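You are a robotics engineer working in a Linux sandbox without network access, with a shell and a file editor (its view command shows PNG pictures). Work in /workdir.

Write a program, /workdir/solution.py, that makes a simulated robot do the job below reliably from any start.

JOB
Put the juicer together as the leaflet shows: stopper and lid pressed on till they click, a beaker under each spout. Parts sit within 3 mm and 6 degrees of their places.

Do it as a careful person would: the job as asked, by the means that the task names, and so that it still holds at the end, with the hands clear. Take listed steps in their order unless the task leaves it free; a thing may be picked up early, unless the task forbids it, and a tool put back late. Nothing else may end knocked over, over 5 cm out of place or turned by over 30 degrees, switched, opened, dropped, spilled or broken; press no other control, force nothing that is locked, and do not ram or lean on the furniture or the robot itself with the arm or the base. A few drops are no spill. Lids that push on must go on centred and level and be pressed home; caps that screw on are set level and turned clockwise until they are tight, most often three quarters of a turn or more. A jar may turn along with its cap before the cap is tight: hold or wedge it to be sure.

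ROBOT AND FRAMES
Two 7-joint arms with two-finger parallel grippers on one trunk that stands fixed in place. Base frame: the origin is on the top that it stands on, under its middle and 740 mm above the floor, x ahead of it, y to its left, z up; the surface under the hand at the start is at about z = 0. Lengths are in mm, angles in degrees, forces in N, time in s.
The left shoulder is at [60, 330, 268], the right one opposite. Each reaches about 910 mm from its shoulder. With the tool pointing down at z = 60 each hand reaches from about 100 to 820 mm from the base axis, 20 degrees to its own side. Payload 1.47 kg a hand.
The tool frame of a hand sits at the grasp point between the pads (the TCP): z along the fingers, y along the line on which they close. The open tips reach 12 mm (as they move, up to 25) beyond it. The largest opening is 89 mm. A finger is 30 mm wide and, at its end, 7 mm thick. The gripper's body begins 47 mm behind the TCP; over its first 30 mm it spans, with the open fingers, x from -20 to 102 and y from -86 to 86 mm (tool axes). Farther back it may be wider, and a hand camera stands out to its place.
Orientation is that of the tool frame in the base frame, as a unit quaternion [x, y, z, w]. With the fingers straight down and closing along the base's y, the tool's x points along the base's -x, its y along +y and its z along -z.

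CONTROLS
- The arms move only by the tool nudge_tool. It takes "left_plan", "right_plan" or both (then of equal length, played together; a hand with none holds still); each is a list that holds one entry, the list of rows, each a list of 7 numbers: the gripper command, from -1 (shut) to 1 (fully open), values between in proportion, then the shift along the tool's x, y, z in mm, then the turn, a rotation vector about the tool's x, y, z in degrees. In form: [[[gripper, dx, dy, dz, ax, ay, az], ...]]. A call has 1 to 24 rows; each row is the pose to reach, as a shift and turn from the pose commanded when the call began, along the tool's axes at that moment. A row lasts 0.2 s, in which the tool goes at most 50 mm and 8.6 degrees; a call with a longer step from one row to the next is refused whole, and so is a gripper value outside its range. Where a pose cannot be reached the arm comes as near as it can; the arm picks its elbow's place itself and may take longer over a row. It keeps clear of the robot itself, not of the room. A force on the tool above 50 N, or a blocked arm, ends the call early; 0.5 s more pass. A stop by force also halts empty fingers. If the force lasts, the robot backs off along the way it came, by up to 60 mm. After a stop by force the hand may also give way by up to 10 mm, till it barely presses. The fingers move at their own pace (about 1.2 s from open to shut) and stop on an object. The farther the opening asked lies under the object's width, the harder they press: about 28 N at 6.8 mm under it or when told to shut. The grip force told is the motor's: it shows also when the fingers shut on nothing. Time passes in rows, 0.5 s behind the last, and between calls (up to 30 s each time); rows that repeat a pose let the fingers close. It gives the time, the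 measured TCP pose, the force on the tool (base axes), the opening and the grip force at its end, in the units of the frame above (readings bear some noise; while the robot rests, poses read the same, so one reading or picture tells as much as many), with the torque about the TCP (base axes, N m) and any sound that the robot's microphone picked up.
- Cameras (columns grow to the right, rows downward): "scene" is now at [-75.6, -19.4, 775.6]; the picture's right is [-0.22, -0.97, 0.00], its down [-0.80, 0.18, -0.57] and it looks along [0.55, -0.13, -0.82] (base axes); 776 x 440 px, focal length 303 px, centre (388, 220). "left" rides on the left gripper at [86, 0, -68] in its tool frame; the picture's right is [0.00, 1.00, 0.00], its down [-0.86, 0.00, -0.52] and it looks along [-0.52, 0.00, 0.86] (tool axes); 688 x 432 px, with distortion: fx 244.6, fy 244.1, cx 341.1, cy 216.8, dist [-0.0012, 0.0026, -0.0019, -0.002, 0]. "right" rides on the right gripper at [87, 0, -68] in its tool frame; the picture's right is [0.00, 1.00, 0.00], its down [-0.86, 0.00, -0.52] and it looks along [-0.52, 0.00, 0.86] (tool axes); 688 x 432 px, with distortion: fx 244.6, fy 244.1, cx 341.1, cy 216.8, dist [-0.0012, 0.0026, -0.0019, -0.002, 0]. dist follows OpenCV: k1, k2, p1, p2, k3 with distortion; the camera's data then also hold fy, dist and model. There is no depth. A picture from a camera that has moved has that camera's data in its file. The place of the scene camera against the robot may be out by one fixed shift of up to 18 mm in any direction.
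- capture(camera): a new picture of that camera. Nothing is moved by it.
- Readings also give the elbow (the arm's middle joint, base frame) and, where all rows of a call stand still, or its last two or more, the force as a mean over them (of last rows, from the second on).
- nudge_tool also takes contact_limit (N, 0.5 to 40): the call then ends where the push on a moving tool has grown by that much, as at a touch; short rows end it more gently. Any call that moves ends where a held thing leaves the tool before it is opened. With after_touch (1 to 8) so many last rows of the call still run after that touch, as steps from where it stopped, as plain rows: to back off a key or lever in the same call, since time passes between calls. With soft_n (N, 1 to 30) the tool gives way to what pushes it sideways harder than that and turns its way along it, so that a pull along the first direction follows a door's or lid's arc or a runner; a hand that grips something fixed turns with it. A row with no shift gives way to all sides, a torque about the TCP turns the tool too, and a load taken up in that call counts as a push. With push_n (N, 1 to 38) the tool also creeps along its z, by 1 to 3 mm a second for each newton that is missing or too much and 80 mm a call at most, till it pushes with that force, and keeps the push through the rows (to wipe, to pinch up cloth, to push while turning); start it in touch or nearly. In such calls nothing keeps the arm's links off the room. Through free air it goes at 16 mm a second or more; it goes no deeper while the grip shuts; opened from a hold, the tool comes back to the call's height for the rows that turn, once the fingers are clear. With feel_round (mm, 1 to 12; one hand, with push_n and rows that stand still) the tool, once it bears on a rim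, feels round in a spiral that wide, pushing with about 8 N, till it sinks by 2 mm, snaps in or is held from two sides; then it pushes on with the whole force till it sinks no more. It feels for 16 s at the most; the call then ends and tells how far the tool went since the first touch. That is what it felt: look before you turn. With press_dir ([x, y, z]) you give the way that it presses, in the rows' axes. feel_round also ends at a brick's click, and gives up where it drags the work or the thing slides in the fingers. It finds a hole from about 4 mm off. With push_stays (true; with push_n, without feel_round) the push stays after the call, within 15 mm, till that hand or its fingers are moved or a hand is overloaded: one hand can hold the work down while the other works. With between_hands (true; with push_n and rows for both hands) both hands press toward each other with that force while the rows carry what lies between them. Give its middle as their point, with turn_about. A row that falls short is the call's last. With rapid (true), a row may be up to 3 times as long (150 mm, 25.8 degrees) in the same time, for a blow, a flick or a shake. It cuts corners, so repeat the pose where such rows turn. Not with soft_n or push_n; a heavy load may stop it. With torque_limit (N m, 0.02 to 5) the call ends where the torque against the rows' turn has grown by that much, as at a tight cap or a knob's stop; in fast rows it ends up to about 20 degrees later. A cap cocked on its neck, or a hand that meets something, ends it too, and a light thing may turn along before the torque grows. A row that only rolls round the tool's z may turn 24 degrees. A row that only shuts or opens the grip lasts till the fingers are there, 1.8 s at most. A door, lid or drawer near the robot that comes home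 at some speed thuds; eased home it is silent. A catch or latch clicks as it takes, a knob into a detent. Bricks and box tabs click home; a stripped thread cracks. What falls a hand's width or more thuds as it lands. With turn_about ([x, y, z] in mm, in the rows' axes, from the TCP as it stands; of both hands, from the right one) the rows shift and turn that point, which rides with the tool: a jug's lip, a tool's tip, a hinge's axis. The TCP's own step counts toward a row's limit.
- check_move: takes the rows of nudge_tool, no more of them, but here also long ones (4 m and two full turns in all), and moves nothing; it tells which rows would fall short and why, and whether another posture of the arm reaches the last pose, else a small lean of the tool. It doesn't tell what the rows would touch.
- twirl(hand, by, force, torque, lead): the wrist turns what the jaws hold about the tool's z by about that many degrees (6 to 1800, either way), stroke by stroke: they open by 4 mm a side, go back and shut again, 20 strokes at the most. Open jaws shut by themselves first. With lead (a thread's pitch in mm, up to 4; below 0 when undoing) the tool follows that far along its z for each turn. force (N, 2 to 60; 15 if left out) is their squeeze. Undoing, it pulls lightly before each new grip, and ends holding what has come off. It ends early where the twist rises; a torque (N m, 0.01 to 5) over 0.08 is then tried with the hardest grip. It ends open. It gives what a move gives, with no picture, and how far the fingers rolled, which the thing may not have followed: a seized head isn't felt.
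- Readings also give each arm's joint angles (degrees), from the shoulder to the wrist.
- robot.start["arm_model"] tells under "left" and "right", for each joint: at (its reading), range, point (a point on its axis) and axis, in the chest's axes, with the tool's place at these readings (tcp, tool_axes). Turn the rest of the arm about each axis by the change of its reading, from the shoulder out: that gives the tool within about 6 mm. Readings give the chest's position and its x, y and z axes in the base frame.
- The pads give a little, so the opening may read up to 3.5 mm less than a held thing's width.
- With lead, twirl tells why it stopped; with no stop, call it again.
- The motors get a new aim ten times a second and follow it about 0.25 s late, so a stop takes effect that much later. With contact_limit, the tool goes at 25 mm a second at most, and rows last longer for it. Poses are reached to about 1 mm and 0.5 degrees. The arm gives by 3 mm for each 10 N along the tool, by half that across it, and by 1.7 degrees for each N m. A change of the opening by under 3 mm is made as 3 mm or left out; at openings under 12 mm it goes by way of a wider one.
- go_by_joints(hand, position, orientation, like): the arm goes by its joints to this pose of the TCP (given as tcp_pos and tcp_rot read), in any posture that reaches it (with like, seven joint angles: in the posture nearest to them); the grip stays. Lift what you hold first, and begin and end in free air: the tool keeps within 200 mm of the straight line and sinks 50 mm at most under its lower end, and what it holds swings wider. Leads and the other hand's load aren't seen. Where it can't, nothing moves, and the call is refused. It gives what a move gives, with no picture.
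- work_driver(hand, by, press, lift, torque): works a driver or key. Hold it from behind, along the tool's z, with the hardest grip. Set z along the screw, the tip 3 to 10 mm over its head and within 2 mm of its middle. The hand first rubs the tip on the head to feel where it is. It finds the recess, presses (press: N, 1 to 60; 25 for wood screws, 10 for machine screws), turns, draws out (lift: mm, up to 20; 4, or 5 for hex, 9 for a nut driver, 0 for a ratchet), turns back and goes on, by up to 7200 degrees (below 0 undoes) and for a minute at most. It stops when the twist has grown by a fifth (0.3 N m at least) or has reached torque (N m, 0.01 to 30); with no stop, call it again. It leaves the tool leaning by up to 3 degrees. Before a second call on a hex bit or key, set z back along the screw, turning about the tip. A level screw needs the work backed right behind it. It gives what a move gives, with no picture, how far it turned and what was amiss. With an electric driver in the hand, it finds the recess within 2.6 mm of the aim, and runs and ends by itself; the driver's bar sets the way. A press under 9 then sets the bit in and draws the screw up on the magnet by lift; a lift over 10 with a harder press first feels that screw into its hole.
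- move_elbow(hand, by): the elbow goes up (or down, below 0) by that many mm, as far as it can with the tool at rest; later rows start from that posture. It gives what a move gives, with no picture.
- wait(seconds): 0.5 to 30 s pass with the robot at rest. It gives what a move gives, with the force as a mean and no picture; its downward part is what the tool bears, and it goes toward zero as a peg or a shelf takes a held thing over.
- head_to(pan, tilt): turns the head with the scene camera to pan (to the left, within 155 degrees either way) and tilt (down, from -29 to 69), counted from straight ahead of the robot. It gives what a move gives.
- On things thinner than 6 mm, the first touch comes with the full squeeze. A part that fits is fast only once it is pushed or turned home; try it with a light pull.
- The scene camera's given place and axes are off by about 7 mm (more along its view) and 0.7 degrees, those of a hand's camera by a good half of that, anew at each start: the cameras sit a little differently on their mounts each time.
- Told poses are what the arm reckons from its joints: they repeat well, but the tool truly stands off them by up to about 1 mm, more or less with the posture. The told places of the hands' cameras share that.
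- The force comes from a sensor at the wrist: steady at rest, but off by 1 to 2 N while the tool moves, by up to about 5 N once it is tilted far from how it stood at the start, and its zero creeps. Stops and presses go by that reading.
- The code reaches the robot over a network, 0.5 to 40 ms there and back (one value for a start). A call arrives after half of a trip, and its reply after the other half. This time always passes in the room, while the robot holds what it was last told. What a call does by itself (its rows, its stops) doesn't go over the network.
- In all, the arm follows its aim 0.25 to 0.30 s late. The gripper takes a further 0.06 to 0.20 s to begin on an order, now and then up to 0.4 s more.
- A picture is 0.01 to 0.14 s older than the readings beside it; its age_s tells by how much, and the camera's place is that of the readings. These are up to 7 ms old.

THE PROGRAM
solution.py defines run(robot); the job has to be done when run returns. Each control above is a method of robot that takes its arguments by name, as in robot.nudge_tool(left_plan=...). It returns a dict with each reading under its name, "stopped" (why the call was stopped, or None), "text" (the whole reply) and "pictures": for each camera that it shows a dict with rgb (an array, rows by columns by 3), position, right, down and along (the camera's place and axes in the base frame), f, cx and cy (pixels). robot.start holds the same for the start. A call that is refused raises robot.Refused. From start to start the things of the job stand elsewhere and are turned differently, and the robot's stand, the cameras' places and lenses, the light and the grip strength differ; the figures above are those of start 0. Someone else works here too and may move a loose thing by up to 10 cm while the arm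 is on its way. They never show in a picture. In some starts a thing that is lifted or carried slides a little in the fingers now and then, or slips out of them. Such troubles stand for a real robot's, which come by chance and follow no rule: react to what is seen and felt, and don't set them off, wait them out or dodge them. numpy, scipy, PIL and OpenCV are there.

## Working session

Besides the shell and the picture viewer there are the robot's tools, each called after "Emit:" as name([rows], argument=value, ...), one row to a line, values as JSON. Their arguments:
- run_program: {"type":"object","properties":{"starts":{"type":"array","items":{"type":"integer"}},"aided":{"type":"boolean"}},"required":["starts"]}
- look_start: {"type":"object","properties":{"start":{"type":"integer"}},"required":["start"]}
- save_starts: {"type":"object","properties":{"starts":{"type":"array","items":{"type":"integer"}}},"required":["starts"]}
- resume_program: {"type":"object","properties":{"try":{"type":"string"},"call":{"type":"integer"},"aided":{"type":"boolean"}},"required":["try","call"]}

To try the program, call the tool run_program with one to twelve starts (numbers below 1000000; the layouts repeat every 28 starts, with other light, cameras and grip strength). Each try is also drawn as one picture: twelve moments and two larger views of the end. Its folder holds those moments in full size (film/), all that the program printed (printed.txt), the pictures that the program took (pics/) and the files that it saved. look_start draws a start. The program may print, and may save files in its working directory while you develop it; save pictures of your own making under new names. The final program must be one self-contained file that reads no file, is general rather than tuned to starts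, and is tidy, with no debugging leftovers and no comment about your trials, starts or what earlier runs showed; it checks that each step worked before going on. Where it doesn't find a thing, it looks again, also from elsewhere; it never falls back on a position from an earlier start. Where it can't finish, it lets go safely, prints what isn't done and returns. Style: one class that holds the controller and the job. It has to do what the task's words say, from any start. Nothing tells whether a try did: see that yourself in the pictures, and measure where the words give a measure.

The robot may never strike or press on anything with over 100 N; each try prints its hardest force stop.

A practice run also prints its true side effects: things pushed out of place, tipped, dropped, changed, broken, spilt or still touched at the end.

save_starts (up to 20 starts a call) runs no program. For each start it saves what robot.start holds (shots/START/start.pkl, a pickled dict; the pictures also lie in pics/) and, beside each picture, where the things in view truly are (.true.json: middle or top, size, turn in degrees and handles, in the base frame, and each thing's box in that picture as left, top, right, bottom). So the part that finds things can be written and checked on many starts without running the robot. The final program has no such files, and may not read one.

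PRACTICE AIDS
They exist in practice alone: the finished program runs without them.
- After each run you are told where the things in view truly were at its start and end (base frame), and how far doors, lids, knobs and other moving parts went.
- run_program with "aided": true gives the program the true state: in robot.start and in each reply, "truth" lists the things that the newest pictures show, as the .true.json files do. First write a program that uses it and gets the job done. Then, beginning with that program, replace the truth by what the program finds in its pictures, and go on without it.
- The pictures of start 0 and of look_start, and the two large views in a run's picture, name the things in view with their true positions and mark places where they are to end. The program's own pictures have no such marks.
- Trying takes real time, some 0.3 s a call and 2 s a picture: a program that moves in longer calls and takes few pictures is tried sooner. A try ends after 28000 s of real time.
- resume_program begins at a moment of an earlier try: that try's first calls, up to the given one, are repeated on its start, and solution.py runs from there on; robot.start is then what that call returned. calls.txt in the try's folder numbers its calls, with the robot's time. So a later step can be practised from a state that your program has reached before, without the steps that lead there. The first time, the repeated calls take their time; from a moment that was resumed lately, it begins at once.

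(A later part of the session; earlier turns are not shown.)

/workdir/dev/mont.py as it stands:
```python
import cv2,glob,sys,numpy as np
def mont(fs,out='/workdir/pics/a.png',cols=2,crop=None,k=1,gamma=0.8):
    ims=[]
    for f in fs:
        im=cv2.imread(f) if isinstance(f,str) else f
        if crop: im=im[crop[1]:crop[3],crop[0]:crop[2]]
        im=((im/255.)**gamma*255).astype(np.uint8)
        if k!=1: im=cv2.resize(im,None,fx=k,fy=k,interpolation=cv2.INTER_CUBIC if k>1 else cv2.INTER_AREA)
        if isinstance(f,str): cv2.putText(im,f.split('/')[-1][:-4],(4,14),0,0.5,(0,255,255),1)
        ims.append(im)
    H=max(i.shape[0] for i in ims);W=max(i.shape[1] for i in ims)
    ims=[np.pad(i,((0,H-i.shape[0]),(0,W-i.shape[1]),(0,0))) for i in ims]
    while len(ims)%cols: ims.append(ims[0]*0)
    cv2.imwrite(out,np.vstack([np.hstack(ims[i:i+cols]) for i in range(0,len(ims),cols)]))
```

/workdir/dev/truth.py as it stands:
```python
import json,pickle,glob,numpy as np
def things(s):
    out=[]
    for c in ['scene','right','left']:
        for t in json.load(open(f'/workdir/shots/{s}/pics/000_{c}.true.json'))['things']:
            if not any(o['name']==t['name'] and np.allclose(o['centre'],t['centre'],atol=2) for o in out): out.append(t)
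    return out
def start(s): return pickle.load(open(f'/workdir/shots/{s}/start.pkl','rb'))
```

```bash
cd /workdir; cat src/c_vis.py
```

```text
# ---------------------------------------------------------------- pictures

def project(picture, camera, points):
    """Pixels of points; far outside the picture for what lies behind the camera."""
    local = (points - camera[:3, 3]) @ camera[:3, :3]
    depth = np.maximum(local[..., 2], 1e-3)
    x, y = np.clip(local[..., 0] / depth, -2, 2), np.clip(local[..., 1] / depth, -2, 2)
    k1, k2, p1, p2 = picture.dist[:4]
    r = x * x + y * y
    gain = 1 + k1 * r + k2 * r * r
    return np.stack([x * gain + 2 * p1 * x * y + p2 * (r + 2 * x * x),
                     y * gain + 2 * p2 * x * y + p1 * (r + 2 * y * y)], -1) * picture.focal + picture.centre


def sample(image, pixels, how=cv2.INTER_LINEAR):
    """Values of an image at a 1-D or 2-D array of pixels; zero outside. Bytes count from zero to one."""
    grid = np.asarray(pixels, np.float32)
    if grid.size == 0:
        return np.zeros(grid.shape[:-1] + image.shape[2:], np.float32)
    values = cv2.remap(image, grid if grid.ndim == 3 else grid[None], None, how)
    values = values / np.float32(255) if image.dtype == np.uint8 else values
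    return values if grid.ndim == 3 else values[0]


def edge_field(image, floor):
    """Per pixel cos and sin of twice the edge normal's angle, near length one wherever an edge is."""
    gx, gy = (cv2.Sobel(image, cv2.CV_32F, *d, scale=1 / 8) for d in ((1, 0), (0, 1)))
    xx, yy, xy = (gx * gx).sum(2), (gy * gy).sum(2), (gx * gy).sum(2)
    return np.dstack([xx - yy, 2 * xy]) / (xx + yy + floor ** 2)[..., None]


def table_colour(pictures):
    """The table's colour as a camera gives it: that of most of the ground ahead of the robot."""
    ground = np.mgrid[120:460:10, -700:400:10, 0:1].reshape(3, -1).T
    pixels = []
    for picture in pictures:
        where = project(picture, camera_of(picture), ground)
        pixels.append(sample(picture.image, where[sample(picture.free, where) > 0.9]))
    pixels = np.vstack(pixels) + 8
    tint = np.log(pixels[:, ::2] / pixels[:, 1:2])
    alike = norm(tint - np.median(tint, 0)) < 0.04
    return np.percentile(pixels[alike], 65, axis=0) - 8


def colour_maps(image, table):
    """How much each pixel looks like each of the COLOURS, judged against the table's own colour."""
    r, g, b = np.moveaxis(np.log((image + 8) / (table + 8)), 2, 0).astype(np.float32)
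    glare = np.float32(9) * (image[..., 0] > 249)          # where red is cut off, it may be anything higher
    measures = (g, g), (r - g + glare, r - g), (b - g, b - g)
    return {name: np.min([np.uint8(255 * np.clip(0.5 + np.minimum(most - low, high - least) / soft, 0, 1))
                          for (most, least), (low, high), soft in zip(measures, limits, (0.2, 0.04, 0.04))], 0)
            for name, limits in COLOURS.items()}


def develop(shot, hand, tool, gap, mount):
    """A picture with all that is needed to measure in it."""
    told = pose(shot['position'])
    told[:3, :3] = Rotation.from_matrix(np.array([shot['right'], shot['down'], shot['along']]).T).as_matrix()
    image = cv2.GaussianBlur(np.asarray(shot['rgb'], np.float32), (0, 0), 0.7)
    picture = Record(hand=hand, tool=tool, told=told, mount=mount, jitter=body(pose(), JITTER), image=image,
                     field=edge_field(image, 2.5), focal=np.array([shot['f'], shot.get('fy', shot['f'])]),
                     centre=np.array([shot['cx'], shot['cy']]), dist=shot.get('dist', [0] * 4))
    picture.fingers = np.add(finger_boxes(gap), [-1.5, 1.5] * 3)
    picture.frame = np.zeros(image.shape[:2], np.uint8)
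    picture.frame[3:-18, 3:-3] = 255
    picture.free = picture.frame.copy()
    for box in picture.fingers:
        pixels = project(picture, camera_of(picture), carry(tool, corners(box)))
        cv2.fillConvexPoly(picture.free, cv2.convexHull(pixels.astype(np.int32)), 0)
    return picture


def camera_of(picture):
    return picture.told @ picture.mount.pose @ picture.jitter.pose


# ---------------------------------------------------------------- outlines

def body(frame, spread, kind=None):
    """Something whose pose is measured."""
    thing = Record(kind=kind, pose=frame, grip=GRIPS.get(kind), riders=[], edges=None, pressed=False, clicked=False)
    believe(thing, frame, spread)
    return thing


def without(things, *some):
    return [thing for thing in things if not any(thing is other for other in some)]


def put(thing, frame):
    """Moves a thing in thought, with all that rides on it."""
    for rider in thing.riders:
        rider.pose = frame @ inverse(thing.pose) @ rider.pose
    thing.pose = frame.copy()


def believe(thing, frame, spread, about=np.eye(4)):
    """Sets where a thing is thought to be, and how far off that may be in a frame of its own."""
    axes, origin = about[:3, :3].T, about[:3, 3]
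    change = np.block([[axes, axes @ np.radians(np.cross(np.eye(3), origin)).T], [0 * axes, axes]])
    put(thing, frame)
    thing.prior = thing.pose
    thing.certainty = change.T @ np.diag(np.array(spread, float) ** -2) @ change
    if thing.kind in GRIPS and thing.kind not in PERIOD:
        thing.certainty[5, 5] += 100


def stand(thing, frame, spread):
    """The same, with the doubt given in the base's axes about the thing's middle."""
    believe(thing, frame, spread, level_axes(frame, middle(thing.kind, frame)))


def outline(kind, eye):
    """Points, tangents and lengths along all edges of a part that an eye might see, in the part's frame."""
    shape = SHAPES[kind]
    pieces = []
    for x, y, radius, z in shape.rings:
        points = circle(radius, z, x, y, int(np.clip(radius * 1.2, 20, 72)))
        pieces.append((points, (np.roll(points, 1, 0) - np.roll(points, -1, 0)) / 2))
    lines = list(shape.lines)
    for x, y, r0, z0, r1, z1 in shape.walls:
        if abs(z1 - z0) > 9:
            facing = (r0 + (r1 - r0) * (eye[2] - z0) / (z1 - z0)) / np.hypot(eye[0] - x, eye[1] - y)
            for side in (-1, 1) if abs(facing) < 1 else ():
                angle = np.arctan2(eye[1] - y, eye[0] - x) + side * np.arccos(facing)
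                lines.append([(x + r * np.cos(angle), y + r * np.sin(angle), z) for r, z in ((r0, z0), (r1, z1))])
    for start, end in np.array(lines, float).reshape(-1, 2, 3):
        count = int(np.clip(norm(end - start) / 4, 2, 12))
        step = (end - start) / count
        pieces.append((start + np.outer(np.arange(count) + 0.5, step), np.tile(step, (count, 1))))
    return tuple(np.vstack(column) for column in zip(*pieces))


def behind_boxes(boxes, points, eye):
    """Whether any of some boxes stands between points and an eye."""
    boxes, ray = np.reshape(boxes, (-1, 1, 6)), eye - points + 1e-9
    near, far = np.sort([(boxes[..., i::2] - points) / ray for i in (0, 1)], 0)
    return (far.min(2) > np.maximum(near.max(2), 0)).any(0)


def hidden(kind, points, eye):
    """Whether a part stands between points and an eye, all in the part's frame."""
    shape = SHAPES[kind]
    ray = (eye - points) / norm(eye - points)[:, None]
    start = points + 1.5 * ray
    x, y, r0, z0, r1, z1 = np.reshape(shape.walls, (-1, 6)).T[:, :, None]
    slope = (r1 - r0) / np.where(z1 == z0, 1e-3, z1 - z0)
    px, py = start[:, 0] - x, start[:, 1] - y
    radius, growth = r0 + slope * (start[:, 2] - z0), slope * ray[:, 2]
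    a = ray[:, 0] ** 2 + ray[:, 1] ** 2 - growth ** 2
    b = px * ray[:, 0] + py * ray[:, 1] - radius * growth
    blocked = behind_boxes(shape.boxes, start, eye)
    with np.errstate(all='ignore'):
        root = np.sqrt(b * b - a * (px * px + py * py - radius ** 2))
        for reach in ((root - b) / a, (-root - b) / a):
            share = (start[:, 2] + reach * ray[:, 2] - z0) / np.where(z1 == z0, 1e-3, z1 - z0)
            blocked |= ((reach > 0) & (share >= 0) & (share <= 1)).any(0)
    return blocked


def screened(points, eye, things):
    """Whether any of some things stands between points and an eye."""
    blocked, centre = np.zeros(len(points), bool), points.sum(0) / max(len(points), 1)
    for thing in things:
        if not blocked.all() and norm(np.cross(thing.pose[:3, 3] - eye, centre - eye)) < 300 * norm(centre - eye):
            back = inverse(thing.pose)
            blocked[~blocked] = hidden(thing.kind, carry(back, points[~blocked]), carry(back, eye[None])[0])
    return blocked


def in_sight(picture, thing, points, others):
    """Which points of a thing show in a picture."""
    if thing.kind == 'fingers':
        return np.ones(len(points), bool)
    camera = camera_of(picture)
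    world = carry(thing.pose, points)
    eye, back = camera[:3, 3], inverse(picture.tool)
    seen = sample(picture.frame, project(picture, camera, world)) > 0.9
    seen &= ~behind_boxes(picture.fingers, carry(back, world), carry(back, eye[None])[0])
    seen[seen] = ~screened(world[seen], eye, [thing] + without(others, thing))
    return seen


def edges_in_sight(picture, thing, others):
    """The edge pieces of a thing and its riders that show in a picture, in the thing's frame."""
    if thing.edges:
        return thing.edges
    pieces = []
    for member in [thing] + thing.riders:
        points, steps = outline(member.kind, (inverse(member.pose) @ camera_of(picture))[:3, 3])
        seen, place = in_sight(picture, member, points, others), inverse(thing.pose) @ member.pose
        pieces.append((carry(place, points[seen]), steps[seen] @ place[:3, :3].T))
    return tuple(np.vstack(column) for column in zip(*pieces))


def trace(picture, frame, points, steps):
    """Pixels, normals and pixel lengths of edge pieces for one pose or several."""
    camera = camera_of(picture)
    pixels = project(picture, camera, carry(frame, points))
    along = project(picture, camera, carry(frame, points + 0.1 * steps)) - pixels
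    length = norm(along) + 1e-9
    return pixels, along[..., ::-1] * [-1, 1] / length[..., None], 10 * length


def aligned(picture, pixels, normals):
    """From -1 to 1: whether the picture has an edge across these normals."""
    field = sample(picture.field, pixels)
    return field[..., 0] * (2 * normals[..., 0] ** 2 - 1) + field[..., 1] * 2 * normals.prod(-1)


def agreement(picture, thing, others, frames):
    """How well a thing's edges and colours would fit a picture at each of several poses near its own.

    The fit runs up to one. With it comes the length of edge, in pixels, that it is judged by.
    """
    points, steps = edges_in_sight(picture, thing, others)
    if len(points) < 8:
        return np.zeros(len(frames)), 0
    pixels, normals, length = trace(picture, frames, points, steps)
    length = np.minimum(length.mean(0), 6)
    edges = aligned(picture, pixels, normals) @ length / length.sum()
    colours = [np.ones((len(frames), 1))]
    if thing.kind in SOLIDS and not thing.riders and carry(thing.pose, part_points(thing.kind))[:, 2].min() < 4:
        for name, spots in SHAPES[thing.kind].flanks if has_fallen(thing) else SHAPES[thing.kind].spots:
            spots = carry(frames, spots[in_sight(picture, thing, spots, others)])
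            colours.append(sample(picture.colours[name], project(picture, camera_of(picture), spots)))
    return edges * (0.4 + 0.6 * np.hstack(colours).mean(1)), length.sum()


def fits(pictures, thing, others, frames):
    """The same for several pictures; those that show much of the thing count most."""
    total, weights = np.zeros(len(frames)), 1e-6
    for picture in pictures:
        fit, weight = agreement(picture, thing, others, frames)
        total, weights = total + fit * weight ** 2, weights + weight ** 2
    return total / weights, np.sqrt(weights)


def fit_of(pictures, thing, others):
    return fits(pictures, thing, others, thing.pose[None])[0][0]


def silhouette_fit(pictures, thing, others):
    """The share that a small part's silhouette and the patch of its colour have in common, in some pictures."""
    common, either, centre = 0, 1e-9, middle(thing.kind, thing.pose)
    for picture in pictures:
        camera = camera_of(picture)
        eye, far = camera[:3, 3], norm(centre - camera[:3, 3])
        points = centre + np.mgrid[-28:28:40j, -28:28:40j].reshape(2, -1).T @ camera[:3, :2].T
        before, behind = (points + (points - eye) * depth / far for depth in (-15, 25))
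        pixels = project(picture, camera, points)
        seen = sample(picture.free, pixels) * ~screened(before, eye, without(others, thing)) / far ** 2
        shown = screened(behind, eye, [thing]), sample(picture.colours[MARKS[thing.kind][2]], pixels)
        common, either = common + seen @ np.min(shown, 0), either + seen @ np.max(shown, 0)
    return common / either


def judge(pictures, thing, others):
    """The fit by which the ways that a part may stand or lie are compared. The stopper is too small for its edges."""
    fit = fit_of(pictures, thing, others)
    return 0.3 * fit + 1.75 * (silhouette_fit(pictures, thing, others) - 0.5) if thing.kind == 'stopper' else fit


def best_shift(pictures, thing, others, roam):
    """The thing's pose, shifted level by up to some mm to where it fits pictures best; the fit; its weight."""
    frames = upright(*np.mgrid[-roam:roam:11j, -roam:roam:11j].reshape(2, -1)) @ thing.pose
    fit, weight = fits(pictures, thing, others, frames)
    return frames[fit.argmax()], fit.max(), weight


def turn_fits(picture, thing, others):
    """Turns of a thing about its axis, all round, and how much speaks for each: what is hidden does not."""
    yaws, others = np.arange(0, PERIOD[thing.kind], 2.5), without(others, thing)
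    frames, tint = thing.pose @ upright(yaw=yaws), []
    fit, length = zip(*(agreement(picture, body(some[3], STANDING, thing.kind), others, some)
                        for some in in_lots(frames, 6)))
    for name, spots in SHAPES[thing.kind].spots:
        pixels = project(picture, camera_of(picture), carry(frames, spots))
        tint.append(((sample(picture.colours[name], pixels) - 0.5) * sample(picture.free, pixels)).mean(1))
    return yaws, (np.hstack(fit) - 0.15) * np.repeat(length, 6) + 0.5 * np.mean(length) * np.mean(tint, 0)


def match(picture, thing, others, reach):
    """Pairs the thing's edges with the picture's, within some pixels."""
    points, steps = edges_in_sight(picture, thing, others)
    pixels, normals, length = trace(picture, thing.pose, points, steps)
    offsets = np.arange(-reach - 1, reach + 1.1, 0.25)
    values = sample(picture.image, pixels[:, None] + normals[:, None] * offsets[:, None], cv2.INTER_CUBIC)
    slope, offsets = norm(values[:, 4:] - values[:, :-4]), offsets[3:-3]
    before, here, after = slope[:, :-2], slope[:, 1:-1], slope[:, 2:]
    merit = (here >= before) * (here > after) * (here > 3) * here / (here + 12) * np.exp(-(offsets / reach) ** 2)
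    best = np.arange(len(points)), merit.argmax(1)
    bend = np.minimum(before[best] - 2 * here[best] + after[best], -1e-6)
    offset = offsets[best[1]] + np.clip(0.125 * (before[best] - after[best]) / bend, -0.25, 0.25)
    found = pixels + normals * offset[:, None]
    weight = (merit[best] > 0) * np.maximum(aligned(picture, found, normals), 0) ** 2 * np.minimum(length / 6, 1)
< truncated lines 298-304 >
... weight = match(picture, thing, others, reach)
    camera = inverse(thing.pose) @ camera_of(picture)
    scale = carry(inverse(camera), points)[:, 2:] / picture.focal
    shifts, steps = found - project(picture, camera, points), 6 * weight[:, None] * normals[:, ::-1] * (1, -1)
    return points + (shifts * scale) @ camera[:3, :2].T, (steps * scale) @ camera[:3, :2].T


def levers(frame, points, pulls):
    """How residuals change with a small shift and turn of their points about a frame."""
    return np.hstack([pulls @ frame[:3, :3], np.radians(np.cross(points - frame[:3, 3], pulls) @ frame[:3, :3])])


def adjust(pairs, reach, cameras):
    """Moves things, and if asked the cameras too, till matched edges meet. Gives what is then sure of each."""
    moving = [thing for _, thing, _ in pairs]
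    if cameras:
        moving += [picture.mount for picture, _, _ in pairs] + [picture.jitter for picture, _, _ in pairs]
    moving = list({id(thing): thing for thing in moving}.values())
    slot = {id(thing): np.arange(6) + 6 * i for i, thing in enumerate(moving)}
    for _ in range(3):
        normal = linalg.block_diag(*[thing.certainty for thing in moving])
        push = -normal @ np.concatenate([twist(inverse(thing.prior) @ thing.pose) for thing in moving])
        for picture, thing, (points, found, normals, weight) in pairs:
            camera, world = camera_of(picture), carry(thing.pose, points)
            error = ((project(picture, camera, world) - found) * normals).sum(1)
            local = (world - camera[:3, 3]) @ camera[:3, :3]
            pulls = normals * picture.focal / local[:, 2:]
            pulls = np.c_[pulls, -(pulls * local[:, :2]).sum(1) / local[:, 2]] @ camera[:3, :3].T
            rows, index = levers(thing.pose, world, pulls), slot[id(thing)]
            if cameras:
                rows = np.hstack([rows, np.tile(-levers(camera, world, pulls), 2)])
                index = np.r_[index, slot[id(picture.mount)], slot[id(picture.jitter)]]
            weighted = rows.T * weight / (1 + (3 * error / reach) ** 2)
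            normal[np.ix_(index, index)] += weighted @ rows
            push[index] -= weighted @ error
        doubt = inverse(normal)
        for thing, step in zip(moving, (doubt @ push).reshape(-1, 2, 3)):
            put(thing, thing.pose @ pose(*step))
    return {key: inverse(doubt[np.ix_(index, index)]) for key, index in slot.items()}


def refine(sightings, others=(), reaches=(3, 2, 1.5), cameras=False):
    """Fits things to pictures, given as (picture, thing). What is learnt about the cameras is kept."""
    for reach in reaches:
        pairs = [(picture, thing, match(picture, thing, others, reach)) for picture, thing in sightings]
        certainty = adjust(pairs, reach, cameras)
    for picture, _ in sightings if cameras else ():
        picture.mount.prior, picture.mount.certainty = picture.mount.pose, certainty[id(picture.mount)]


def hunt(pictures, thing, others, frame, spread, about, count=800):
    """Finds a thing that may be well off a pose, by trying many poses round and between the best. Gives the fit."""
    random, moves = np.random.default_rng(0), np.zeros((1, 6))
    put(thing, frame)
    for scale in (1.3, 0.5, 0.25, 0.12, 0.06, 0.03):
        first, second = moves[random.integers(len(moves), size=(2, count))]
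        tried = first + (second - first) * random.normal(0, 0.7, (count, 1))
        moves = np.vstack([moves, tried + random.normal(0, scale, (count, 6)) * spread])
        frames = frame @ about @ pose(moves[:, :3], moves[:, 3:]) @ inverse(about)
        order = np.argsort(-fits(pictures, thing, others, frames)[0] + 0.004 * ((moves / spread) ** 2).sum(1))
        moves = moves[order[:30]]
        put(thing, frames[order[0]])
    believe(thing, thing.pose, np.multiply(spread, 0.5), about)
    refine([(picture, thing) for picture in pictures], others, (2, 1.5))
    return fit_of(pictures, thing, others)


def turn_by_tab(pictures, thing):
    """Turns a lid till its red tab is where pictures show it."""
    if thing.kind == 'lid':
        frames = thing.pose @ upright(y=-14) @ upright(yaw=np.arange(-12, 12.1, 0.2)) @ upright(y=14)
        tab = carry(frames, np.mgrid[-4.5:4.5:7j, 68:74:3j, 22:23].reshape(3, -1).T)
        red = np.mean([sample(picture.colours['red'], project(picture, camera_of(picture), tab)).mean(1)
                       for picture in pictures], 0)
        if red.max() > 0.5 / len(pictures):
            put(thing, frames[int(np.median(np.flatnonzero(red > 0.9 * red.max())))])
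            thing.prior = thing.pose


def set_true(pictures):
    """Finds how a camera sits on its hand from the open fingers in its pictures."""
    still = Record(**vars(pictures[0]))
    still.image = np.median([picture.image for picture in pictures], 0).astype(np.float32)
    still.field, still.jitter = edge_field(still.image, 6), body(pose(), [0.001] * 6)
    fingers = body(still.tool, FINGERS, 'fingers')
    shifts = pose(np.mgrid[-12:12:25j, -12:12:25j, -16:16:17j].reshape(3, -1).T)
    fit, _ = agreement(still, fingers, [], still.told @ inverse(shifts) @ inverse(still.told) @ still.tool)
    still.mount.pose = shifts[fit.argmax()]
    refine([(still, fingers)], reaches=(4, 3, 2), cameras=True)


# ---------------------------------------------------------------- finding parts

def mark_map(picture, kind, xs, ys):
    """On a level grid: how much a picture shows the mark of a part, and what that counts for."""
    height, radius, colour, spot = MARKS[kind]
    step, camera = xs[1] - xs[0], camera_of(picture)
    grid = np.stack(np.broadcast_arrays(xs[:, None], ys, float(height)), -1)
    pixels = project(picture, camera, grid)
    free = sample(picture.free, pixels)
    field = edge_field(sample(picture.image, pixels), 2.5) * free[..., None]
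    span = int(radius / step) + 4
    across, along = np.mgrid[-span:span + 1, -span:span + 1] * step
    angle = 2 * np.arctan2(across, along)

    def round_about(values, ring, factor=1):
        kernel = np.exp(-((np.hypot(across, along) - ring) / step) ** 2)
        return cv2.filter2D(values, -1, kernel * factor / kernel.sum(), borderType=cv2.BORDER_CONSTANT)

    seen = round_about(free, radius)
    edges = round_about(field[..., 0], radius, np.cos(angle)) + round_about(field[..., 1], radius, np.sin(angle))
    tint = round_about(sample(picture.colours[colour], pixels) * free, spot) / np.maximum(round_about(free, spot), 0.5)
    nearness = np.minimum(400 / norm(grid - camera[:3, 3]), 1.3)
    return np.maximum(edges, 0) / np.maximum(seen, 0.5) * tint, np.maximum(2 * seen - 1, 0) * nearness ** 4


def spot(pictures, kind, area, count):
    """The likeliest places of a part in an area (x from, to, y from, to)."""
    xs, ys = np.arange(area[0], area[1], 2.0), np.arange(area[2], area[3], 2.0)
    total, weight = np.zeros((2, len(xs), len(ys)))
    for picture in pictures:
        near = abs(ys - picture.told[1, 3]) < 560
        if near.sum() > 20:
            score, counts = mark_map(picture, kind, xs, ys[near])
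            total[:, near] += counts * cv2.GaussianBlur(cv2.dilate(score, np.ones((3, 3))), (0, 0), 1)
            weight[:, near] += counts
    score = total / (weight + 0.25)
    peaks = np.argwhere((score == ndimage.maximum_filter(score, 15)) & (score > max(0.03, 0.25 * score.max())))
    return [(xs[i], ys[j]) for i, j in sorted(peaks, key=lambda peak: -score[tuple(peak)])[:count]]


def size_up(pictures, kind, x, y, others):
    """A part stood at a place and turned to fit the best pictures of it, with its fit and those sightings."""
    thing = body(upright(x, y), STANDING, kind)
    near = [picture for picture in pictures if norm(picture.told[:3, 3] - [x, y, 0]) < 720]
    tried = [(picture, *best_shift([picture], thing, others, 7)) for picture in near]
    tried = [(picture, body(frame, STANDING, kind), weight) for picture, frame, _, weight in tried if weight > 25]
    tried.sort(key=lambda entry: -entry[2])
    yaw, thing.fit, thing.views = 0, 0, []
    if kind in PERIOD and tried:
        yaws, fit = np.mean([turn_fits(picture, view, others) for picture, view, _ in tried[:4]], 0)
        yaw = yaws[fit.argmax()]
    total = 1e-6
    for picture, view, _ in tried:
        view.pose = view.prior @ upright(yaw=yaw)
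        view.pose, fit, weight = best_shift([picture], view, others, 3)
        thing.views.append((picture, view, fit))
        thing.fit, total = thing.fit + fit * weight ** 2, total + weight ** 2
    thing.fit /= total
    believe(thing, upright(x, y, 0, yaw), STANDING)
    return thing


def settle(things, others, cameras):
    """Fits newly spotted things to all the pictures in which they showed well, and judges each anew."""
    good = [(picture, thing, view) for thing in things for picture, view, fit in thing.views if fit >= 0.6 * thing.fit]
    if good:
        pairs = [(picture, thing, match(picture, view, without(others, thing), 2)) for picture, thing, view in good]
        adjust(pairs, 15, cameras)
        adjust(pairs, 4, cameras)
        refine([(picture, thing) for picture, thing, _ in good], others, (2, 1.5), cameras)
    for thing in things:
        thing.fit = judge([picture for picture, _, _ in thing.views], thing, others)


def size_up_holder(pictures, place, others):
    pictures = [picture for picture in pictures if norm(picture.told[:2, 3] - place) < 600]
    thing = body(upright(*place), STANDING, 'holder')
    thing.fit = hunt(pictures, thing, others, thing.pose, (6, 6, 0.01, 0.01, 0.01, 25), pose(), 300)
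    return thing


def sheet_fit(pictures, frames, inset):
    """For leaflets standing at some poses: how much whiter it is some mm inside their edges than outside."""
    rims = [np.vstack([streak((0, step - 210, step), (0, 210 - step, step), 12)]
                      + [streak((0, side * (210 - step), 20), (0, side * (210 - step), 280), 8) for side in (-1, 1)])
            for step in (inset, -inset)]
    rims = [carry(frames.reshape(-1, 4, 4) @ LEANING, rim) for rim in rims]
    total, seen = 0, 1
    for picture in pictures:
        inner, outer = (project(picture, camera_of(picture), rim) for rim in rims)
        free, white = sample(picture.free, inner) * sample(picture.free, outer), picture.colours['white']
        total, seen = total + (free * (sample(white, inner) - sample(white, outer))).sum(1), seen + free.sum(1)
    return (total / seen).reshape(frames.shape[:-2])


def find_leaflets(pictures):
    """The sheets that lean at the back of the table."""
    frames, leaflets = upright(*np.mgrid[400:620:8, -800:800:8]), []
    fit = sheet_fit(pictures, frames, 8)
    for frame in frames[1:][((fit == ndimage.maximum_filter(fit, 60)) & (fit > 0.25))[1:]]:
        for inset in (5, 3, 2):
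            near = frame @ upright(*inset * np.mgrid[-2:2:9j, -2:2:9j, 0:1, -0.6:0.6:7j].reshape(4, -1))
            frame = near[sheet_fit(pictures, near, inset).argmax()]
        leaflets.append(body(frame @ LEANING, KNOWN, 'leaflet'))
    return leaflets


def strays(pictures, kind, heights, things):
    """Places where the map has bare table but all pictures show something of a part's size, the likeliest first."""
    radius, colour = MARKS[kind][1:3]
    ground = np.moveaxis(np.mgrid[tuple(slice(axis.start, axis.stop, 5) for axis in GROUND)], 0, -1)
    views, covered, tinted = 0, 0, 0
    for picture in pictures:
        camera = camera_of(picture)
        pixels = project(picture, camera, np.dstack([ground, np.full(ground.shape[:2], min(radius, 30))]))
        seen = (sample(picture.free, pixels) > 0.9) & (norm(ground - camera[:2, 3]) < 1.6 * camera[2, 3])
        views, covered = views + seen, covered + seen * (1 - sample(picture.colours['table'], pixels))
        tinted = tinted + seen * sample(picture.colours[colour], pixels)
    bare = np.kron((heights == 0) & ~footprints(things, 3), np.ones((2, 2))) * (views >= 2)
    filled = bare * np.clip(3 * covered / np.maximum(views, 1) - 2, 0, 1)
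    inner, outer, tint = (ndimage.gaussian_filter(values, radius / share) for values, share in (
        (filled, 8), (filled, 4), (filled * tinted / np.maximum(views, 1), 8)))
    score = (inner - outer) * (0.4 + tint)
    peaks = np.argwhere((score == ndimage.maximum_filter(score, 9)) & (score > max(0.01, 0.2 * score.max())))
    return [ground[tuple(peak)] for peak in sorted(peaks, key=lambda peak: -score[tuple(peak)])]


def size_up_lying(pictures, kind, place, others):
    """A part laid at a place in the way that fits the nearest pictures best, and of which they show enough."""
    pictures = sorted(pictures, key=lambda picture: norm(picture.told[:2, 3] - place))[:4]
    tried, radius = [], MARKS[kind][1]
    for rest in lying_poses(kind):
        for yaw in range(0, 360 if tilt_of(rest) < 170 else 1, 8):
            thing = body(upright(*place, 0, yaw) @ rest, STANDING, kind)
            thing.pose, fit, weight = best_shift(pictures, thing, others, min(radius / 1.5, 15))
            thing.fit = fit * min(weight / radius / 4.5, 1)
            tried.append(thing)
    tried = sorted(tried, key=lambda thing: -thing.fit)[:6]
    for thing in tried:
        about = level_axes(thing.pose, middle(kind, thing.pose))
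        hunt(pictures, thing, others, thing.pose, np.multiply(STANDING, 0.4), about, 150)
        _, weight = fits(pictures, thing, others, thing.pose[None])
        thing.fit = judge(pictures, thing, others) * min(weight / radius / 4.5, 1)
    return max(tried, key=lambda thing: thing.fit)


def footprints(things, margin):
    """The cells of the map that things stand on, or nearly."""
    ground = np.moveaxis(np.mgrid[GROUND], 0, -1)
    points = np.stack([np.dstack([ground, np.full(ground.shape[:2], z)]) for z in (5, 25, 55)])
    return np.any([ndimage.binary_fill_holes(distance(points, thing.kind, thing.pose).min(0) < margin)
                   for thing in things], 0)


def carve(heights, picture):
    """Lowers a map of how high things may stand to where a camera saw the bare table past them."""
    grid, camera = np.moveaxis(np.mgrid[GROUND], 0, -1), camera_of(picture)
    bare = cv2.erode(cv2.medianBlur(picture.colours['table'], 3) & picture.free, np.ones((3, 3)))
    for z in range(0, CLUTTER_TOP, 10):
        near = norm(grid - camera[:2, 3]) < 1.6 * (camera[2, 3] - z)
        pixels = project(picture, camera, np.dstack([grid, np.full(heights.shape, z)]))
        heights[near & (heights > z) & (sample(bare, pixels) > 0.5)] = z


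def clutter_room(heights):
    """The distance from the clutter on a map, on a grid of 10 mm; below zero inside."""
    tops = ndimage.grey_dilation(ndimage.median_filter(heights, 3), 3)
    free = np.arange(0, 400, 10) > np.where(tops > 0, np.minimum(tops + 20, CLUTTER_TOP), -1)[..., None]
    inside = np.maximum(ndimage.distance_transform_edt(~free) - 1, 0)
    return (10 * (ndimage.distance_transform_edt(free) - inside)).astype(np.float32)
```

```bash
cd /workdir; cat dev/dbg.py | head -150; cat dev/t71.py dev/dv.py
```

```text
import os, time, pickle, sys
os.environ['OMP_NUM_THREADS']='1'
cv2.setNumThreads(1)
np.set_printoptions(precision=1,suppress=True,linewidth=200,legacy='1.25')
class D:
    n=0; t0=time.time(); pics=[]; land=[]; fails=0; out=None; stages=[]
    def log(*a):
        D.out=D.out or open('dbg.txt','w'); print(f'[{D.n}]',*a,file=D.out,flush=True)
    def call(j,c,a):
        D.n+=1; r=j.reading
        if r.get('stopped') and 'as much as was asked' not in r['stopped']: D.log('STOPPED',c,r['stopped'],j.tool(j.hand)[:3,3])
        if r.get('heard'): D.log('heard',r['heard'])
    def route(h,c,legs):
        if c>25: D.log("route",h,round(c,1),legs and [(len(l.joints),round(float(l.room.min()))) for l in legs])
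    def landed(j,h,q=None):
        e=twist(j.tool(h)@inverse(j.aim[h])); e[:3]=j.tool(h)[:3,3]-j.aim[h][:3,3]; D.land.append((D.n,h,q is not None,e,j.joints(h),j.reading[h+'_contact_force'],j.tool(h)))
        if norm(e[:2])>2.5 or (q is not None and abs(q-j.joints(h)).max()>20): D.log('LANDED',h,e,j.joints(h),q)
    def look(j,p,reply):
        D.n+=1; p.n=D.n; p.gap=j.gap(p.hand)
        D.pics.append(dict(n=D.n,hand=p.hand,tool=p.tool,gap=p.gap,mount=p.mount.pose.copy(),things=[(t.kind,t.pose.copy()) for t in j.things()],held=j.held and (j.held.part.kind,j.held.place.copy(),j.held.pinch),table=j.table.get(p.hand),truth=reply.get("truth")))
    def note(p,kind,frame,tag,fit):
        next(e for e in D.pics if e['n']==p.n).setdefault('fits',[]).append((kind,frame.copy(),tag,fit))
    def tracked(j,p,t,before,fit,w):
        D.log('track',t.kind+'+'*bool(t.riders),p.hand[0],f'[{p.n}] fit {fit:.2f} w {w:.0f}',twist(inverse(before)@t.pose)); D.note(p,t.kind,t.pose,'track',fit)
    def held(j,p,exp,tag,f):
        h=j.held; D.log('held',h.part.kind,f'gap {p.gap} {tag} {f:.2f}',twist(inverse(exp@h.pinch)@h.seen.pose@h.pinch)); D.note(p,h.part.kind,h.seen.pose,tag,f)
    def show(t): return f'{t.fit:.2f}@{middle(t.kind,t.pose)}t{tilt_of(t.pose):.0f}'
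    def recognised(j,part,c): D.log('recognise',part.kind,*map(D.show,c))
    def measured(j,part,places):
        e=inverse(seat(j.goal))@part.pose; D.log('sits',part.kind,len(places),e[:3,3],f'tilt {tilt_of(e):.1f} turn {yaw_of(e):.1f}')
    def surveyed(j,c):
        D.log('survey wall',j.walls,{h:twist(m.pose) for h,m in j.mounts.items()})
        for t in j.things():
            if t in () or any(t is x for x in c): D.log('    ',t.kind,D.show(t),round(float(yaw_of(t.pose)),1),'next',[round(float(x.fit),2) for x in c if x.kind==t.kind and not any(x is y for y in j.things())])
        for t in j.leaflets: D.log('    ',t.kind,t.pose[:2,3],round(float(yaw_of(t.pose)),1))
        pickle.dump((j.heights,j.walls,[(t.kind,t.pose) for t in j.things()],j.arms),open(f'map{j.tours}.pkl','wb'))
    def trouble(j,t):
        D.fails+=1; D.log('TROUBLE',t); D.save()
        if D.fails>MAXFAIL: raise SystemError('too many troubles')
    def save(): pickle.dump((D.pics,D.land),open('log.pkl','wb'))
    def stage(j,s):
        D.log('== done',s,'clock',j.reading['clock'],'real',round(time.time()-D.t0),'cpu',round(time.process_time())); D.save()
        D.log('   base',j.base.pose[:2,3],round(float(yaw_of(j.base.pose)),2))
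        if s==STOPAFTER: raise SystemError('stop')
MAXFAIL=5; STOPAFTER=None
_run=run
def run(robot):
    try: _run(robot)
    except SystemError as e: print('ABORT',e)
    finally: D.save()
from dv import *
import dv, truth as TR
np.set_printoptions(precision=0,legacy='1.25')
class D: log=staticmethod(lambda *a: None)
dv.D=D
class R: pass
def state(run,n,m):
    P,L=pickle.load(open(f'/workdir/runs/{run}/log.pkl','rb')); e=[p for p in P if p['n']<=n][-1]
    r=R(); r.start=TR.start(int(run.split('start')[1])%28); j=JuicerJob(r)
    T=[body(f,STANDING,k) for k,f in e['things']]
    j.base=[t for t in T if t.kind=='base'][0]; j.leaflets=[t for t in T if t.kind=='leaflet']
    for t in without(T,j.base,*j.leaflets):
        if on_table(t.kind,t.pose): j.loose.append(t)
        else: j.placed[next(s for s in STEPS if s[0]==t.kind)]=t; j.base.riders.append(t)
    j.heights,w=pickle.load(open(f'/workdir/runs/{run}/map{m}.pkl','rb'))[:2]; j.walls=list(np.ravel(w)); j.room=clutter_room(j.heights)
    return j
if __name__=='__main__':
    j=state('029_start275',370,2); part=j.begin(STEPS[4]); print(middle('auger',part.pose),part.pose[:3,2]*100)
    i0=(np.array([100,240])-[GROUND[0].start,GROUND[1].start])//10
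    print('     ',*[f'{y:3d}' for y in range(240,500,10)])
    for a in range(24): print(f'{100+10*a:4d} ',*[f'{h:3.0f}' for h in j.heights[i0[0]+a,i0[1]:i0[1]+26]])
    for j.slack in (0,3.5):
      for part.grip in FALLEN_GRIPS['auger']:
        c=j.taking_costs(part,part.pose); o=grasps(part)
        for s,h in enumerate(HANDS):
            arm=j.arms[h]; shell=hand_points(part.grip.come,tip_reach(part.grip.width))
            for i in np.argsort(c[s])[:3]:
                t=(part.pose@o.tools[i])[None]; q,miss=solve(arm,t); sp=link_spheres(arm,q); pts=carry(t,shell); th=without(j.things(),part)
                print(j.slack,part.grip.at[2],h,round(c[s,i]),'z',t[0,:3,2]*100,'strain',strain(arm,q,miss),'link',j.crowding(sp[:,SWINGING],LINK_RADII[SWINGING],th,6,30),j.hemming(h,sp[:,LOWER_ARM],LINK_RADII[LOWER_ARM]),'hand',j.crowding(pts,0,th,1,12),j.hemming(h,pts,0))
import sys,json,glob,os,time,pickle
sys.path.insert(0,'/workdir/dev')
for _f in sorted(glob.glob('/workdir/src/[a-e]_*.py')): exec(compile(open(_f).read(),_f,'exec'),globals())
from mont import mont
import truth as TR
np.set_printoptions(precision=2,suppress=True,linewidth=160)
NAMES={'juicer base':'base','juicer bowl':'bowl','wiper cage':'cage','strainer':'strainer','auger':'auger','pusher':'pusher','beaker':'beaker','spout stopper':'stopper','juicer lid':'lid'}
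OFF={'base':(0,5.4),'bowl':(1,8),'lid':(0,5.5)}
def true_things(L):
    out=[]
    for t in (TR.things(L) if isinstance(L,int) else L):
        k=NAMES.get(t['name'])
        if k: out.append(body(upright(t['centre'][0],t['centre'][1],t['foot_top_z'][0],t['yaw'])@upright(*(-np.array(OFF.get(k,(0,0))))),STANDING,k))
    return out
CAM=np.eye(4); CAM[:3,:3]=Rotation.from_matrix(np.array([[0,1,0],[-0.857,0,-0.515],[-0.515,0,0.857]]).T).as_matrix(); CAM[:3,3]=[86.5,0,-68]; CAM=CAM@pose([0.04,-0.25,0.67],[-0.15,0,0])
def load(f,mounts,gap=88.8):
    d=json.load(open(f[:-4]+'.json')); d['rgb']=cv2.imread(f)[...,::-1]; h=f[:-4].split('_')[-1]
    T=pose(d['position']); T[:3,:3]=np.array([d['right'],d['down'],d['along']]).T
    p=develop(d,h,T@inverse(CAM),gap,mounts.setdefault(h,body(pose(),MOUNT))); p.name=f.split('/')[-1][:-4]; p.rgb=d['rgb']; return p
def colourise(ps):
    for h in {p.hand for p in ps}:
        t=table_colour([p for p in ps if p.hand==h])
        for p in ps:
            if p.hand==h: p.colours=colour_maps(p.image,t); p.table=t
def overlay(p,ts,others=(),size=450,pad=10,full=False,draw=True,gamma=0.7):
    uv=np.vstack([trace(p,t.pose,*edges_in_sight(p,t,list(ts)+list(others)))[0] for t in ts])
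    if full or len(uv)<3: lo=np.zeros(2,int); hi=np.array(p.image.shape[1::-1])
    else: lo=np.maximum(uv.min(0)-pad,0).astype(int); hi=np.minimum(uv.max(0)+pad,p.image.shape[1::-1]).astype(int)
    k=size/max(hi-lo)
    im=cv2.resize(p.rgb[lo[1]:hi[1],lo[0]:hi[0],::-1],None,fx=k,fy=k,interpolation=cv2.INTER_CUBIC)
    im=((im/255.)**gamma*255).astype(np.uint8)
    if draw:
        for q in uv: cv2.circle(im,tuple((((q-lo+0.5)*k-0.5)*16).astype(int)),14,(255,255,0),-1,cv2.LINE_AA,4)
    cv2.putText(im,p.name,(2,12),0,0.45,(0,255,255),1)
    return im
def runpic(run,n):
    """picture n of a debug run with its logged state"""
    P,L=pickle.load(open(f'/workdir/runs/{run}/log.pkl','rb')); i=[p['n'] for p in P].index(n); e=P[i]; f=sorted(glob.glob(f'/workdir/runs/{run}/pics/*.png'),key=lambda f:int(f.split('/')[-1].split('_')[0]))[3+i]
    M={e['hand']:body(e['mount'],MOUNT)}; p=load(f,M,e['gap']); p.tool=e['tool']; p.e=e
    if e['table'] is not None: p.colours=colour_maps(p.image,e['table'])
    p.things=[body(f,STANDING,k) for k,f in e['things']]; p.name=run[4:]+f' [{n}]'
    return p
```

```bash
cd /workdir; grep -n "" runs/034_start294/dbg.txt | sed -n 1,140p | cut -c1-220
```

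```text
1:[30] recognise holder 0.20@[ 133.8 -172.7    8. ]t0 0.14@[  66.3 -303.5    8. ]t0 0.13@[  63.8 -370.2    8. ]t0 0.13@[ 530.8 -283.6    8. ]t0
2:[30] survey wall [745, 995] {'right': array([ 1. ,  2.3,  4.6, -0.1,  0.3, -0.2]), 'left': array([ 2.3, -1.8,  3.1,  0.3, -0.1,  0. ])}
3:[30]      base 0.80@[ 289.9 -288.1   99. ]t0 167.1 next []
4:[30]      stopper 0.91@[ 653.8 -388.4   13. ]t0 -0.0 next [-0.27]
5:[30]      strainer 0.88@[ 489.2 -314.    42.5]t0 -0.0 next []
6:[30]      beaker 0.83@[ 337.6 -796.9   50. ]t0 0.0 next [0.21, 0.18, 0.23, 0.13]
7:[30]      beaker 0.80@[400.5 -60.2  50. ]t0 0.0 next [0.21, 0.18, 0.23, 0.13]
8:[30]      pusher 0.73@[293.4  41.6  39. ]t0 -0.0 next [0.3, 0.27, 0.39]
9:[30]      auger 0.72@[171.9  85.9  49. ]t0 0.0 next [0.26]
10:[30]      cage 0.72@[  92.9 -179.7   35.5]t0 39.1 next [0.24, 0.07, 0.08]
11:[30]      lid 0.69@[ 538.  -708.4   57.5]t0 -154.8 next [0.22, 0.2]
12:[30]      bowl 0.65@[ 295.8 -527.3   31. ]t0 8.2 next [0.09, 0.26, 0.19]
13:[30]      leaflet [546.5  -1.5] 0.0
14:[30]      leaflet [548. 494.] 0.0
15:[30] shift 3 []
16:[30] plan bowl taking [  2.  309.7] setting [0. 0.]
17:[30]   -> right 2.0 lean 0 True
18:[35] track bowl r [35] fit 0.72 w 1545 [ 0.6  0.4 -0.   0.  -0.   0.2]
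19:[38] track bowl r [38] fit 0.68 w 1490 [ 0.2  0.6 -0.  -0.   0.   0.3]
20:[43] held bowl gap 5.6 first 0.89 [ 0.1  0.1  0.1 -0.5 -0.2 -0.4]
21:[47] held bowl gap 5.6 steady 0.57 [ 0.3  0.1 -0.  -0.7  0.5  0.4]
22:[47] held bowl gap 5.6 SLID 0.81 [ 0.1  0.2  0.3 -1.7 -0.1  0. ]
23:[47] carry bowl 0.2 turn 0 [ 0.  0. 38.] [ 0.  0. 38.]
24:[52] held bowl gap 5.6 steady 0.72 [-0.3  0.5  0.2 -0.2 -0.  -0.1]
25:[52] track base r [52] fit 0.90 w 925 [ 0.8 -0.5  0.  -0.   0.  -0. ]
26:[57] set bowl short [-0.2  0.3  0.6] [-0.1, -0.4, -1.7]
27:[62] track base r [62] fit 0.85 w 1070 [-0.4  0.   0.  -0.   0.  -0. ]
28:[62] track bowl r [62] fit 0.76 w 1530 [-0.3 -0.4 -0.5  0.5 -0.6 -0.5]
29:[62] sits bowl 1 [ 0.1 -0.4 -0.5] tilt 0.8 turn -0.5
30:[62] == done bowl clock 124.3 real 323 cpu 44
31:[62]    base [ 289.7 -287.6] 167.1
32:[62] plan stopper taking [  3.5 308.3] setting [  4.1 124.2]
33:[62]   -> right 8.7 lean -15 True
34:[66] track stopper r [66] fit 0.90 w 166 [ 0.1  1.1 -0.   0.  -0.   0. ]
35:[69] track stopper r [69] fit 0.04 w 223 [-5.8 -5.3 -0.  -0.   0.  -0. ]
36:[71] recognise stopper -0.86@[ 644.8 -393.2   13. ]t0 0.67@[ 599.5 -403.6   13. ]t0 0.69@[ 604.1 -398.4   10.9]t90 0.00@[ 205.1 -267.5  161. ]t0
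37:[71] rescue stopper direct 20.498874557937462
38:[71]   -> 20.498874557937462 ('right', (0, 0, 22), array([ 205.1, -267.5,  148. ,    0. ,    0. ,  166.6]))
39:[76] track stopper r [76] fit 0.39 w 193 [-0.   4.9  6.9 -2.5  0.  -0. ]
40:[76] rescue stopper direct 20.498927863879484
41:[76]   -> 20.498927863879484 ('right', (0, 0, 22), array([ 205.1, -267.5,  148. ,    0. ,    0. ,  166.6]))
42:[78] track stopper r [78] fit 0.61 w 195 [ -0.   -3.7   2.1 -10.5   0.   -0.1]
43:[78] rescue stopper direct 20.499202000869076
44:[78]   -> 20.499202000869076 ('right', (0, 0, 22), array([ 205.1, -267.5,  148. ,    0. ,    0. ,  166.6]))
45:[82] track stopper r [82] fit 0.58 w 193 [-0.  -0.4  0.2 -1.5  0.  -0. ]
46:[85] track stopper r [85] fit 0.54 w 294 [ 0.   0.1 -0.1 -0.3  0.  -0. ]
47:[90] held stopper gap 20.8 first 0.49 [-0.1  0.1  0.1  0.  -0.   0. ]
48:[94] held stopper gap 20.8 steady 0.77 [ 0.1 -0.3  0.1 -0.1  0.  -0. ]
49:[94] carry stopper 4.8 turn 105 [ 0.  0. 26.] [ 0.  0. 26.]
50:[99] held stopper gap 20.8 steady 0.61 [-0.  -0.3  0.1 -0.1  0.   0. ]
51:[99] held stopper gap 20.8 SLID 0.67 [ 1.6 -0.5  2.   0.1 -1.1  2.2]
52:[99] held stopper gap 20.8 slid 0.67 [ 2.  -0.4  2.4 -0.1 -1.7  2.8]
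53:[99] track base+ r [99] fit 0.52 w 596 [-0.9 -0.6  0.  -0.  -0.   0. ]
54:[99] track bowl r [99] fit 0.60 w 363 [ 0.1 -0.  -0.  -0.   0.   0.1]
55:[103] set stopper short [-0.4 -0.5  7.4] [-2.2, -4.3, 0.5]
56:[104]   press 174.5 2.3
57:[105]   press 173.3 4.0
58:[106]   press 173.1 11.7
59:[107]   press 172.8 19.0
60:[108]   press 171.0 19.3
61:[109]   press 170.8 26.5
62:[110]   press 170.3 33.7
63:[115] held stopper gap 21.7 steady 0.67 [ 0.1  0.1 -0.2 -0.  -0.1 -0. ]
64:[115] held stopper gap 21.7 slid 0.69 [-1.3  0.1 -1.6 -0.1 -0.1 -1. ]
65:[115] held stopper gap 21.7 slid 0.68 [-1.6  0.2 -2.1 -0.2  0.8 -1.3]
66:[115] carry stopper 4.2 turn 120 [ 0. -0. 26.] [ 0. -0. 26.]
67:[119] held stopper gap 21.7 steady 0.69 [-0.   0.1 -0.1  0.  -0.1 -0. ]
68:[119] held stopper gap 21.7 slid 0.71 [-2.1  0.3 -2.7 -0.1  1.   4.8]
69:[119] held stopper gap 21.7 slid 0.71 [-0.3  0.3 -0.6 -0.  -0.4  9.2]
70:[119] track base+ r [119] fit 0.53 w 864 [-0.1  1.1  0.  -0.  -0.  -0. ]
71:[119] track bowl r [119] fit 0.61 w 502 [ 0.3 -0.   0.  -0.  -0.   0.3]
72:[124] set stopper short [0.1 0.2 4.8] [-1.1, -3.1, 2.4]
73:[125]   press 172.0 2.4
74:[126]   press 171.6 9.3
75:[127]   press 171.2 13.8
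76:[128]   press 170.9 21.1
77:[129]   press 170.6 28.7
78:[130]   press 170.5 37.7
79:[136] held stopper gap 21.7 steady 0.72 [-0.1  0.  -0.1 -0.  -0.  -0. ]
80:[136] carry stopper 4.2 turn 120 [ 0. -0. 26.] [ 0. -0. 26.]
81:[140] held stopper gap 21.7 steady 0.73 [-0.  -0.  -0.2 -0.  -0.  -0. ]
82:[140] track base+ r [140] fit 0.44 w 866 [ 0.3 -0.3  0.  -0.  -0.  -0. ]
83:[140] track bowl r [140] fit 0.56 w 502 [ 0.2 -0.   0.  -0.   0.   0.4]
84:[145] set stopper short [ 0.9 -0.5  5.9] [0.5, -4.4, 0.0]
85:[146]   press 174.5 2.2
86:[147]   press 173.3 7.2
87:[148]   press 173.0 11.6
88:[149]   press 172.4 18.3
89:[150]   press 171.7 25.0
90:[151]   press 171.5 30.6
91:[157] held stopper gap 21.7 steady 0.66 [-0.4  0.   0.2 -0.   0.  -0. ]
92:[157] held stopper gap 21.7 slid 0.70 [-3.6 -0.1 -2.4  2.2 -8.1 -0.8]
93:[157] held stopper gap 21.7 SLID 0.73 [ -3.9  -0.   -2.2   1.7 -11.5  -0.8]
94:[157] carry stopper 6.2 turn 120 [ 0. -0. 26.] [ 0. -0. 26.]
95:[161] held stopper gap 21.7 steady 0.57 [ 0.2  0.1 -0.4 -0.  -0.1 -0. ]
96:[161] held stopper gap 21.7 SLID 0.64 [ 1.9  0.2 -0.2 -1.  11.7  5. ]
97:[161] held stopper gap 21.7 slid 0.64 [ 4.2  0.2  1.5 -0.8 11.5 -1.8]
98:[161] track base+ r [161] fit 0.55 w 944 [-0.2  0.9  0.   0.  -0.   0. ]
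99:[161] track bowl r [161] fit 0.56 w 398 [-0.1  0.2  0.   0.  -0.  -0. ]
100:[161] carry stopper 4.6 turn 120 [ 0. -0. 26.] [ 0. -0. 26.]
101:[165] held stopper gap 21.7 steady 0.72 [-0.1 -0.   0.3 -0.   0.1  0. ]
102:[165] track base+ r [165] fit 0.45 w 775 [ 0.5 -1.4  0.   0.  -0.  -0. ]
103:[165] track bowl r [165] fit 0.58 w 454 [ 0.2 -0.1 -0.   0.   0.  -0.3]
104:[170] set stopper short [-0.1  0.5  7.1] [-2.1, -3.4, 1.4]
105:[171]   press 176.6 5.1
106:[172]   press 173.4 1.0
107:[173]   press 173.0 2.7
108:[174]   press 171.4 8.9
109:[175]   press 171.1 14.9
110:[176]   press 170.9 21.8
111:[177]   press 170.8 25.9
112:[178]   press 170.4 34.0
113:[184] track base+ r [184] fit 0.57 w 794 [-1.1  0.3  0.  -0.  -0.  -0. ]
114:[184] track stopper r [184] fit 0.92 w 80 [-0.5  1.2  1.9  0.1  0.3 -0. ]
115:[184] sits stopper 1 [ 0.4 -1.3  1.9] tilt 0.3 turn 120.0
116:[184] TROUBLE no hand reaches the stopper to press it
117:[197] recognise stopper -0.88@[ 204.9 -271.    13. ]t0 -0.64@[ 171.7 -194.5   13. ]t0 -0.86@[ 231.2 -345.6   13. ]t0 -0.60@[  52.7 -220.1   13. ]t0 -0.00@[ 572.3 -373.8   10.9]t90 -0.84@[ -32.8 -335.1   10.9]t90 -0.0
118:[198] track base+ r [198] fit 0.76 w 1814 [ 0.4  1.   0.   0.  -0.  -0. ]
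119:[198] track stopper r [198] fit 0.84 w 93 [ 0.2  0.  -0.  -0.  -0.1 -0. ]
120:[198] sits stopper 1 [-0.1 -2.2  1.6] tilt 1.3 turn 120.6
121:[198] TROUBLE no hand reaches the stopper to press it
122:[209] recognise stopper -0.88@[ 204.5 -271.5   13. ]t0 -0.62@[ 169.  -193.3   13. ]t0 -0.84@[ 218.7 -347.9   13. ]t0 -0.60@[  52.7 -219.8   13. ]t0 -0.00@[ 567.3 -378.    10.9]t90 -0.86@[ -21.6 -363.9   10.9]t90 -0.8
123:[210] track base+ r [210] fit 0.77 w 1815 [ 0.2 -0.3 -0.   0.   0.  -0. ]
124:[210] track stopper r [210] fit 0.84 w 93 [-0.   0.2 -0.2 -0.  -0.1 -0. ]
125:[210] sits stopper 1 [-0.2 -1.9  1.5] tilt 0.7 turn 120.1
126:[210] TROUBLE no hand reaches the stopper to press it
127:[220] recognise stopper -0.88@[ 213.  -272.3   13. ]t0 -0.63@[ 160.  -199.1   13. ]t0 -0.85@[ 222.3 -350.5   13. ]t0 -0.61@[  52.8 -219.8   13. ]t0 -0.84@[ -29.3 -334.2   10.9]t90 -0.86@[ -32.8 -362.7   10.9]t90 -0.0
128:[221] track base+ r [221] fit 0.81 w 2083 [ 0.7 -0.8 -0.  -0.  -0.  -0. ]
129:[221] track stopper r [221] fit 0.83 w 94 [-0.1 -0.2 -0.  -0.1 -0.  -0. ]
130:[221] sits stopper 1 [-0.9 -0.5  1.8] tilt 1.4 turn 118.2
131:[221] TROUBLE no hand reaches the stopper to press it
132:[231] recognise stopper -0.88@[ 197.6 -260.1   13. ]t0 -0.64@[ 161.8 -198.6   13. ]t0 -0.88@[ 216.2 -328.9   13. ]t0 -0.60@[  52.2 -219.7   13. ]t0 -0.00@[ 492.2 -367.8   12.5]t180 -0.57@[ 419.8 -387.5   12.5]t180 -0
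133:[232] track base+ r [232] fit 0.76 w 1811 [-0.7  0.8  0.   0.  -0.  -0. ]
134:[232] track stopper r [232] fit 0.85 w 93 [ 0.2  0.2 -0.  -0.  -0.  -0. ]
135:[232] sits stopper 1 [-0.5 -1.7  1.5] tilt 1.3 turn 118.6
136:[232] TROUBLE no hand reaches the stopper to press it
137:[242] recognise stopper -0.87@[ 198.3 -260.    13. ]t0 -0.62@[ 170.4 -193.2   13. ]t0 -0.90@[ 221.8 -329.    13. ]t0 -0.60@[  52.5 -219.7   13. ]t0 -0.00@[ 497.2 -374.2   10.9]t90 -0.83@[ 420.2 -375.5   10.9]t90 -0.8
138:[243] track base+ r [243] fit 0.76 w 1812 [ 0.1  0.2 -0.   0.  -0.  -0. ]
139:[243] track stopper r [243] fit 0.85 w 93 [ 0.2 -0.  -0.  -0.  -0.1 -0. ]
140:[243] sits stopper 1 [-0.4 -1.7  1.6] tilt 1.1 turn 120.8
```

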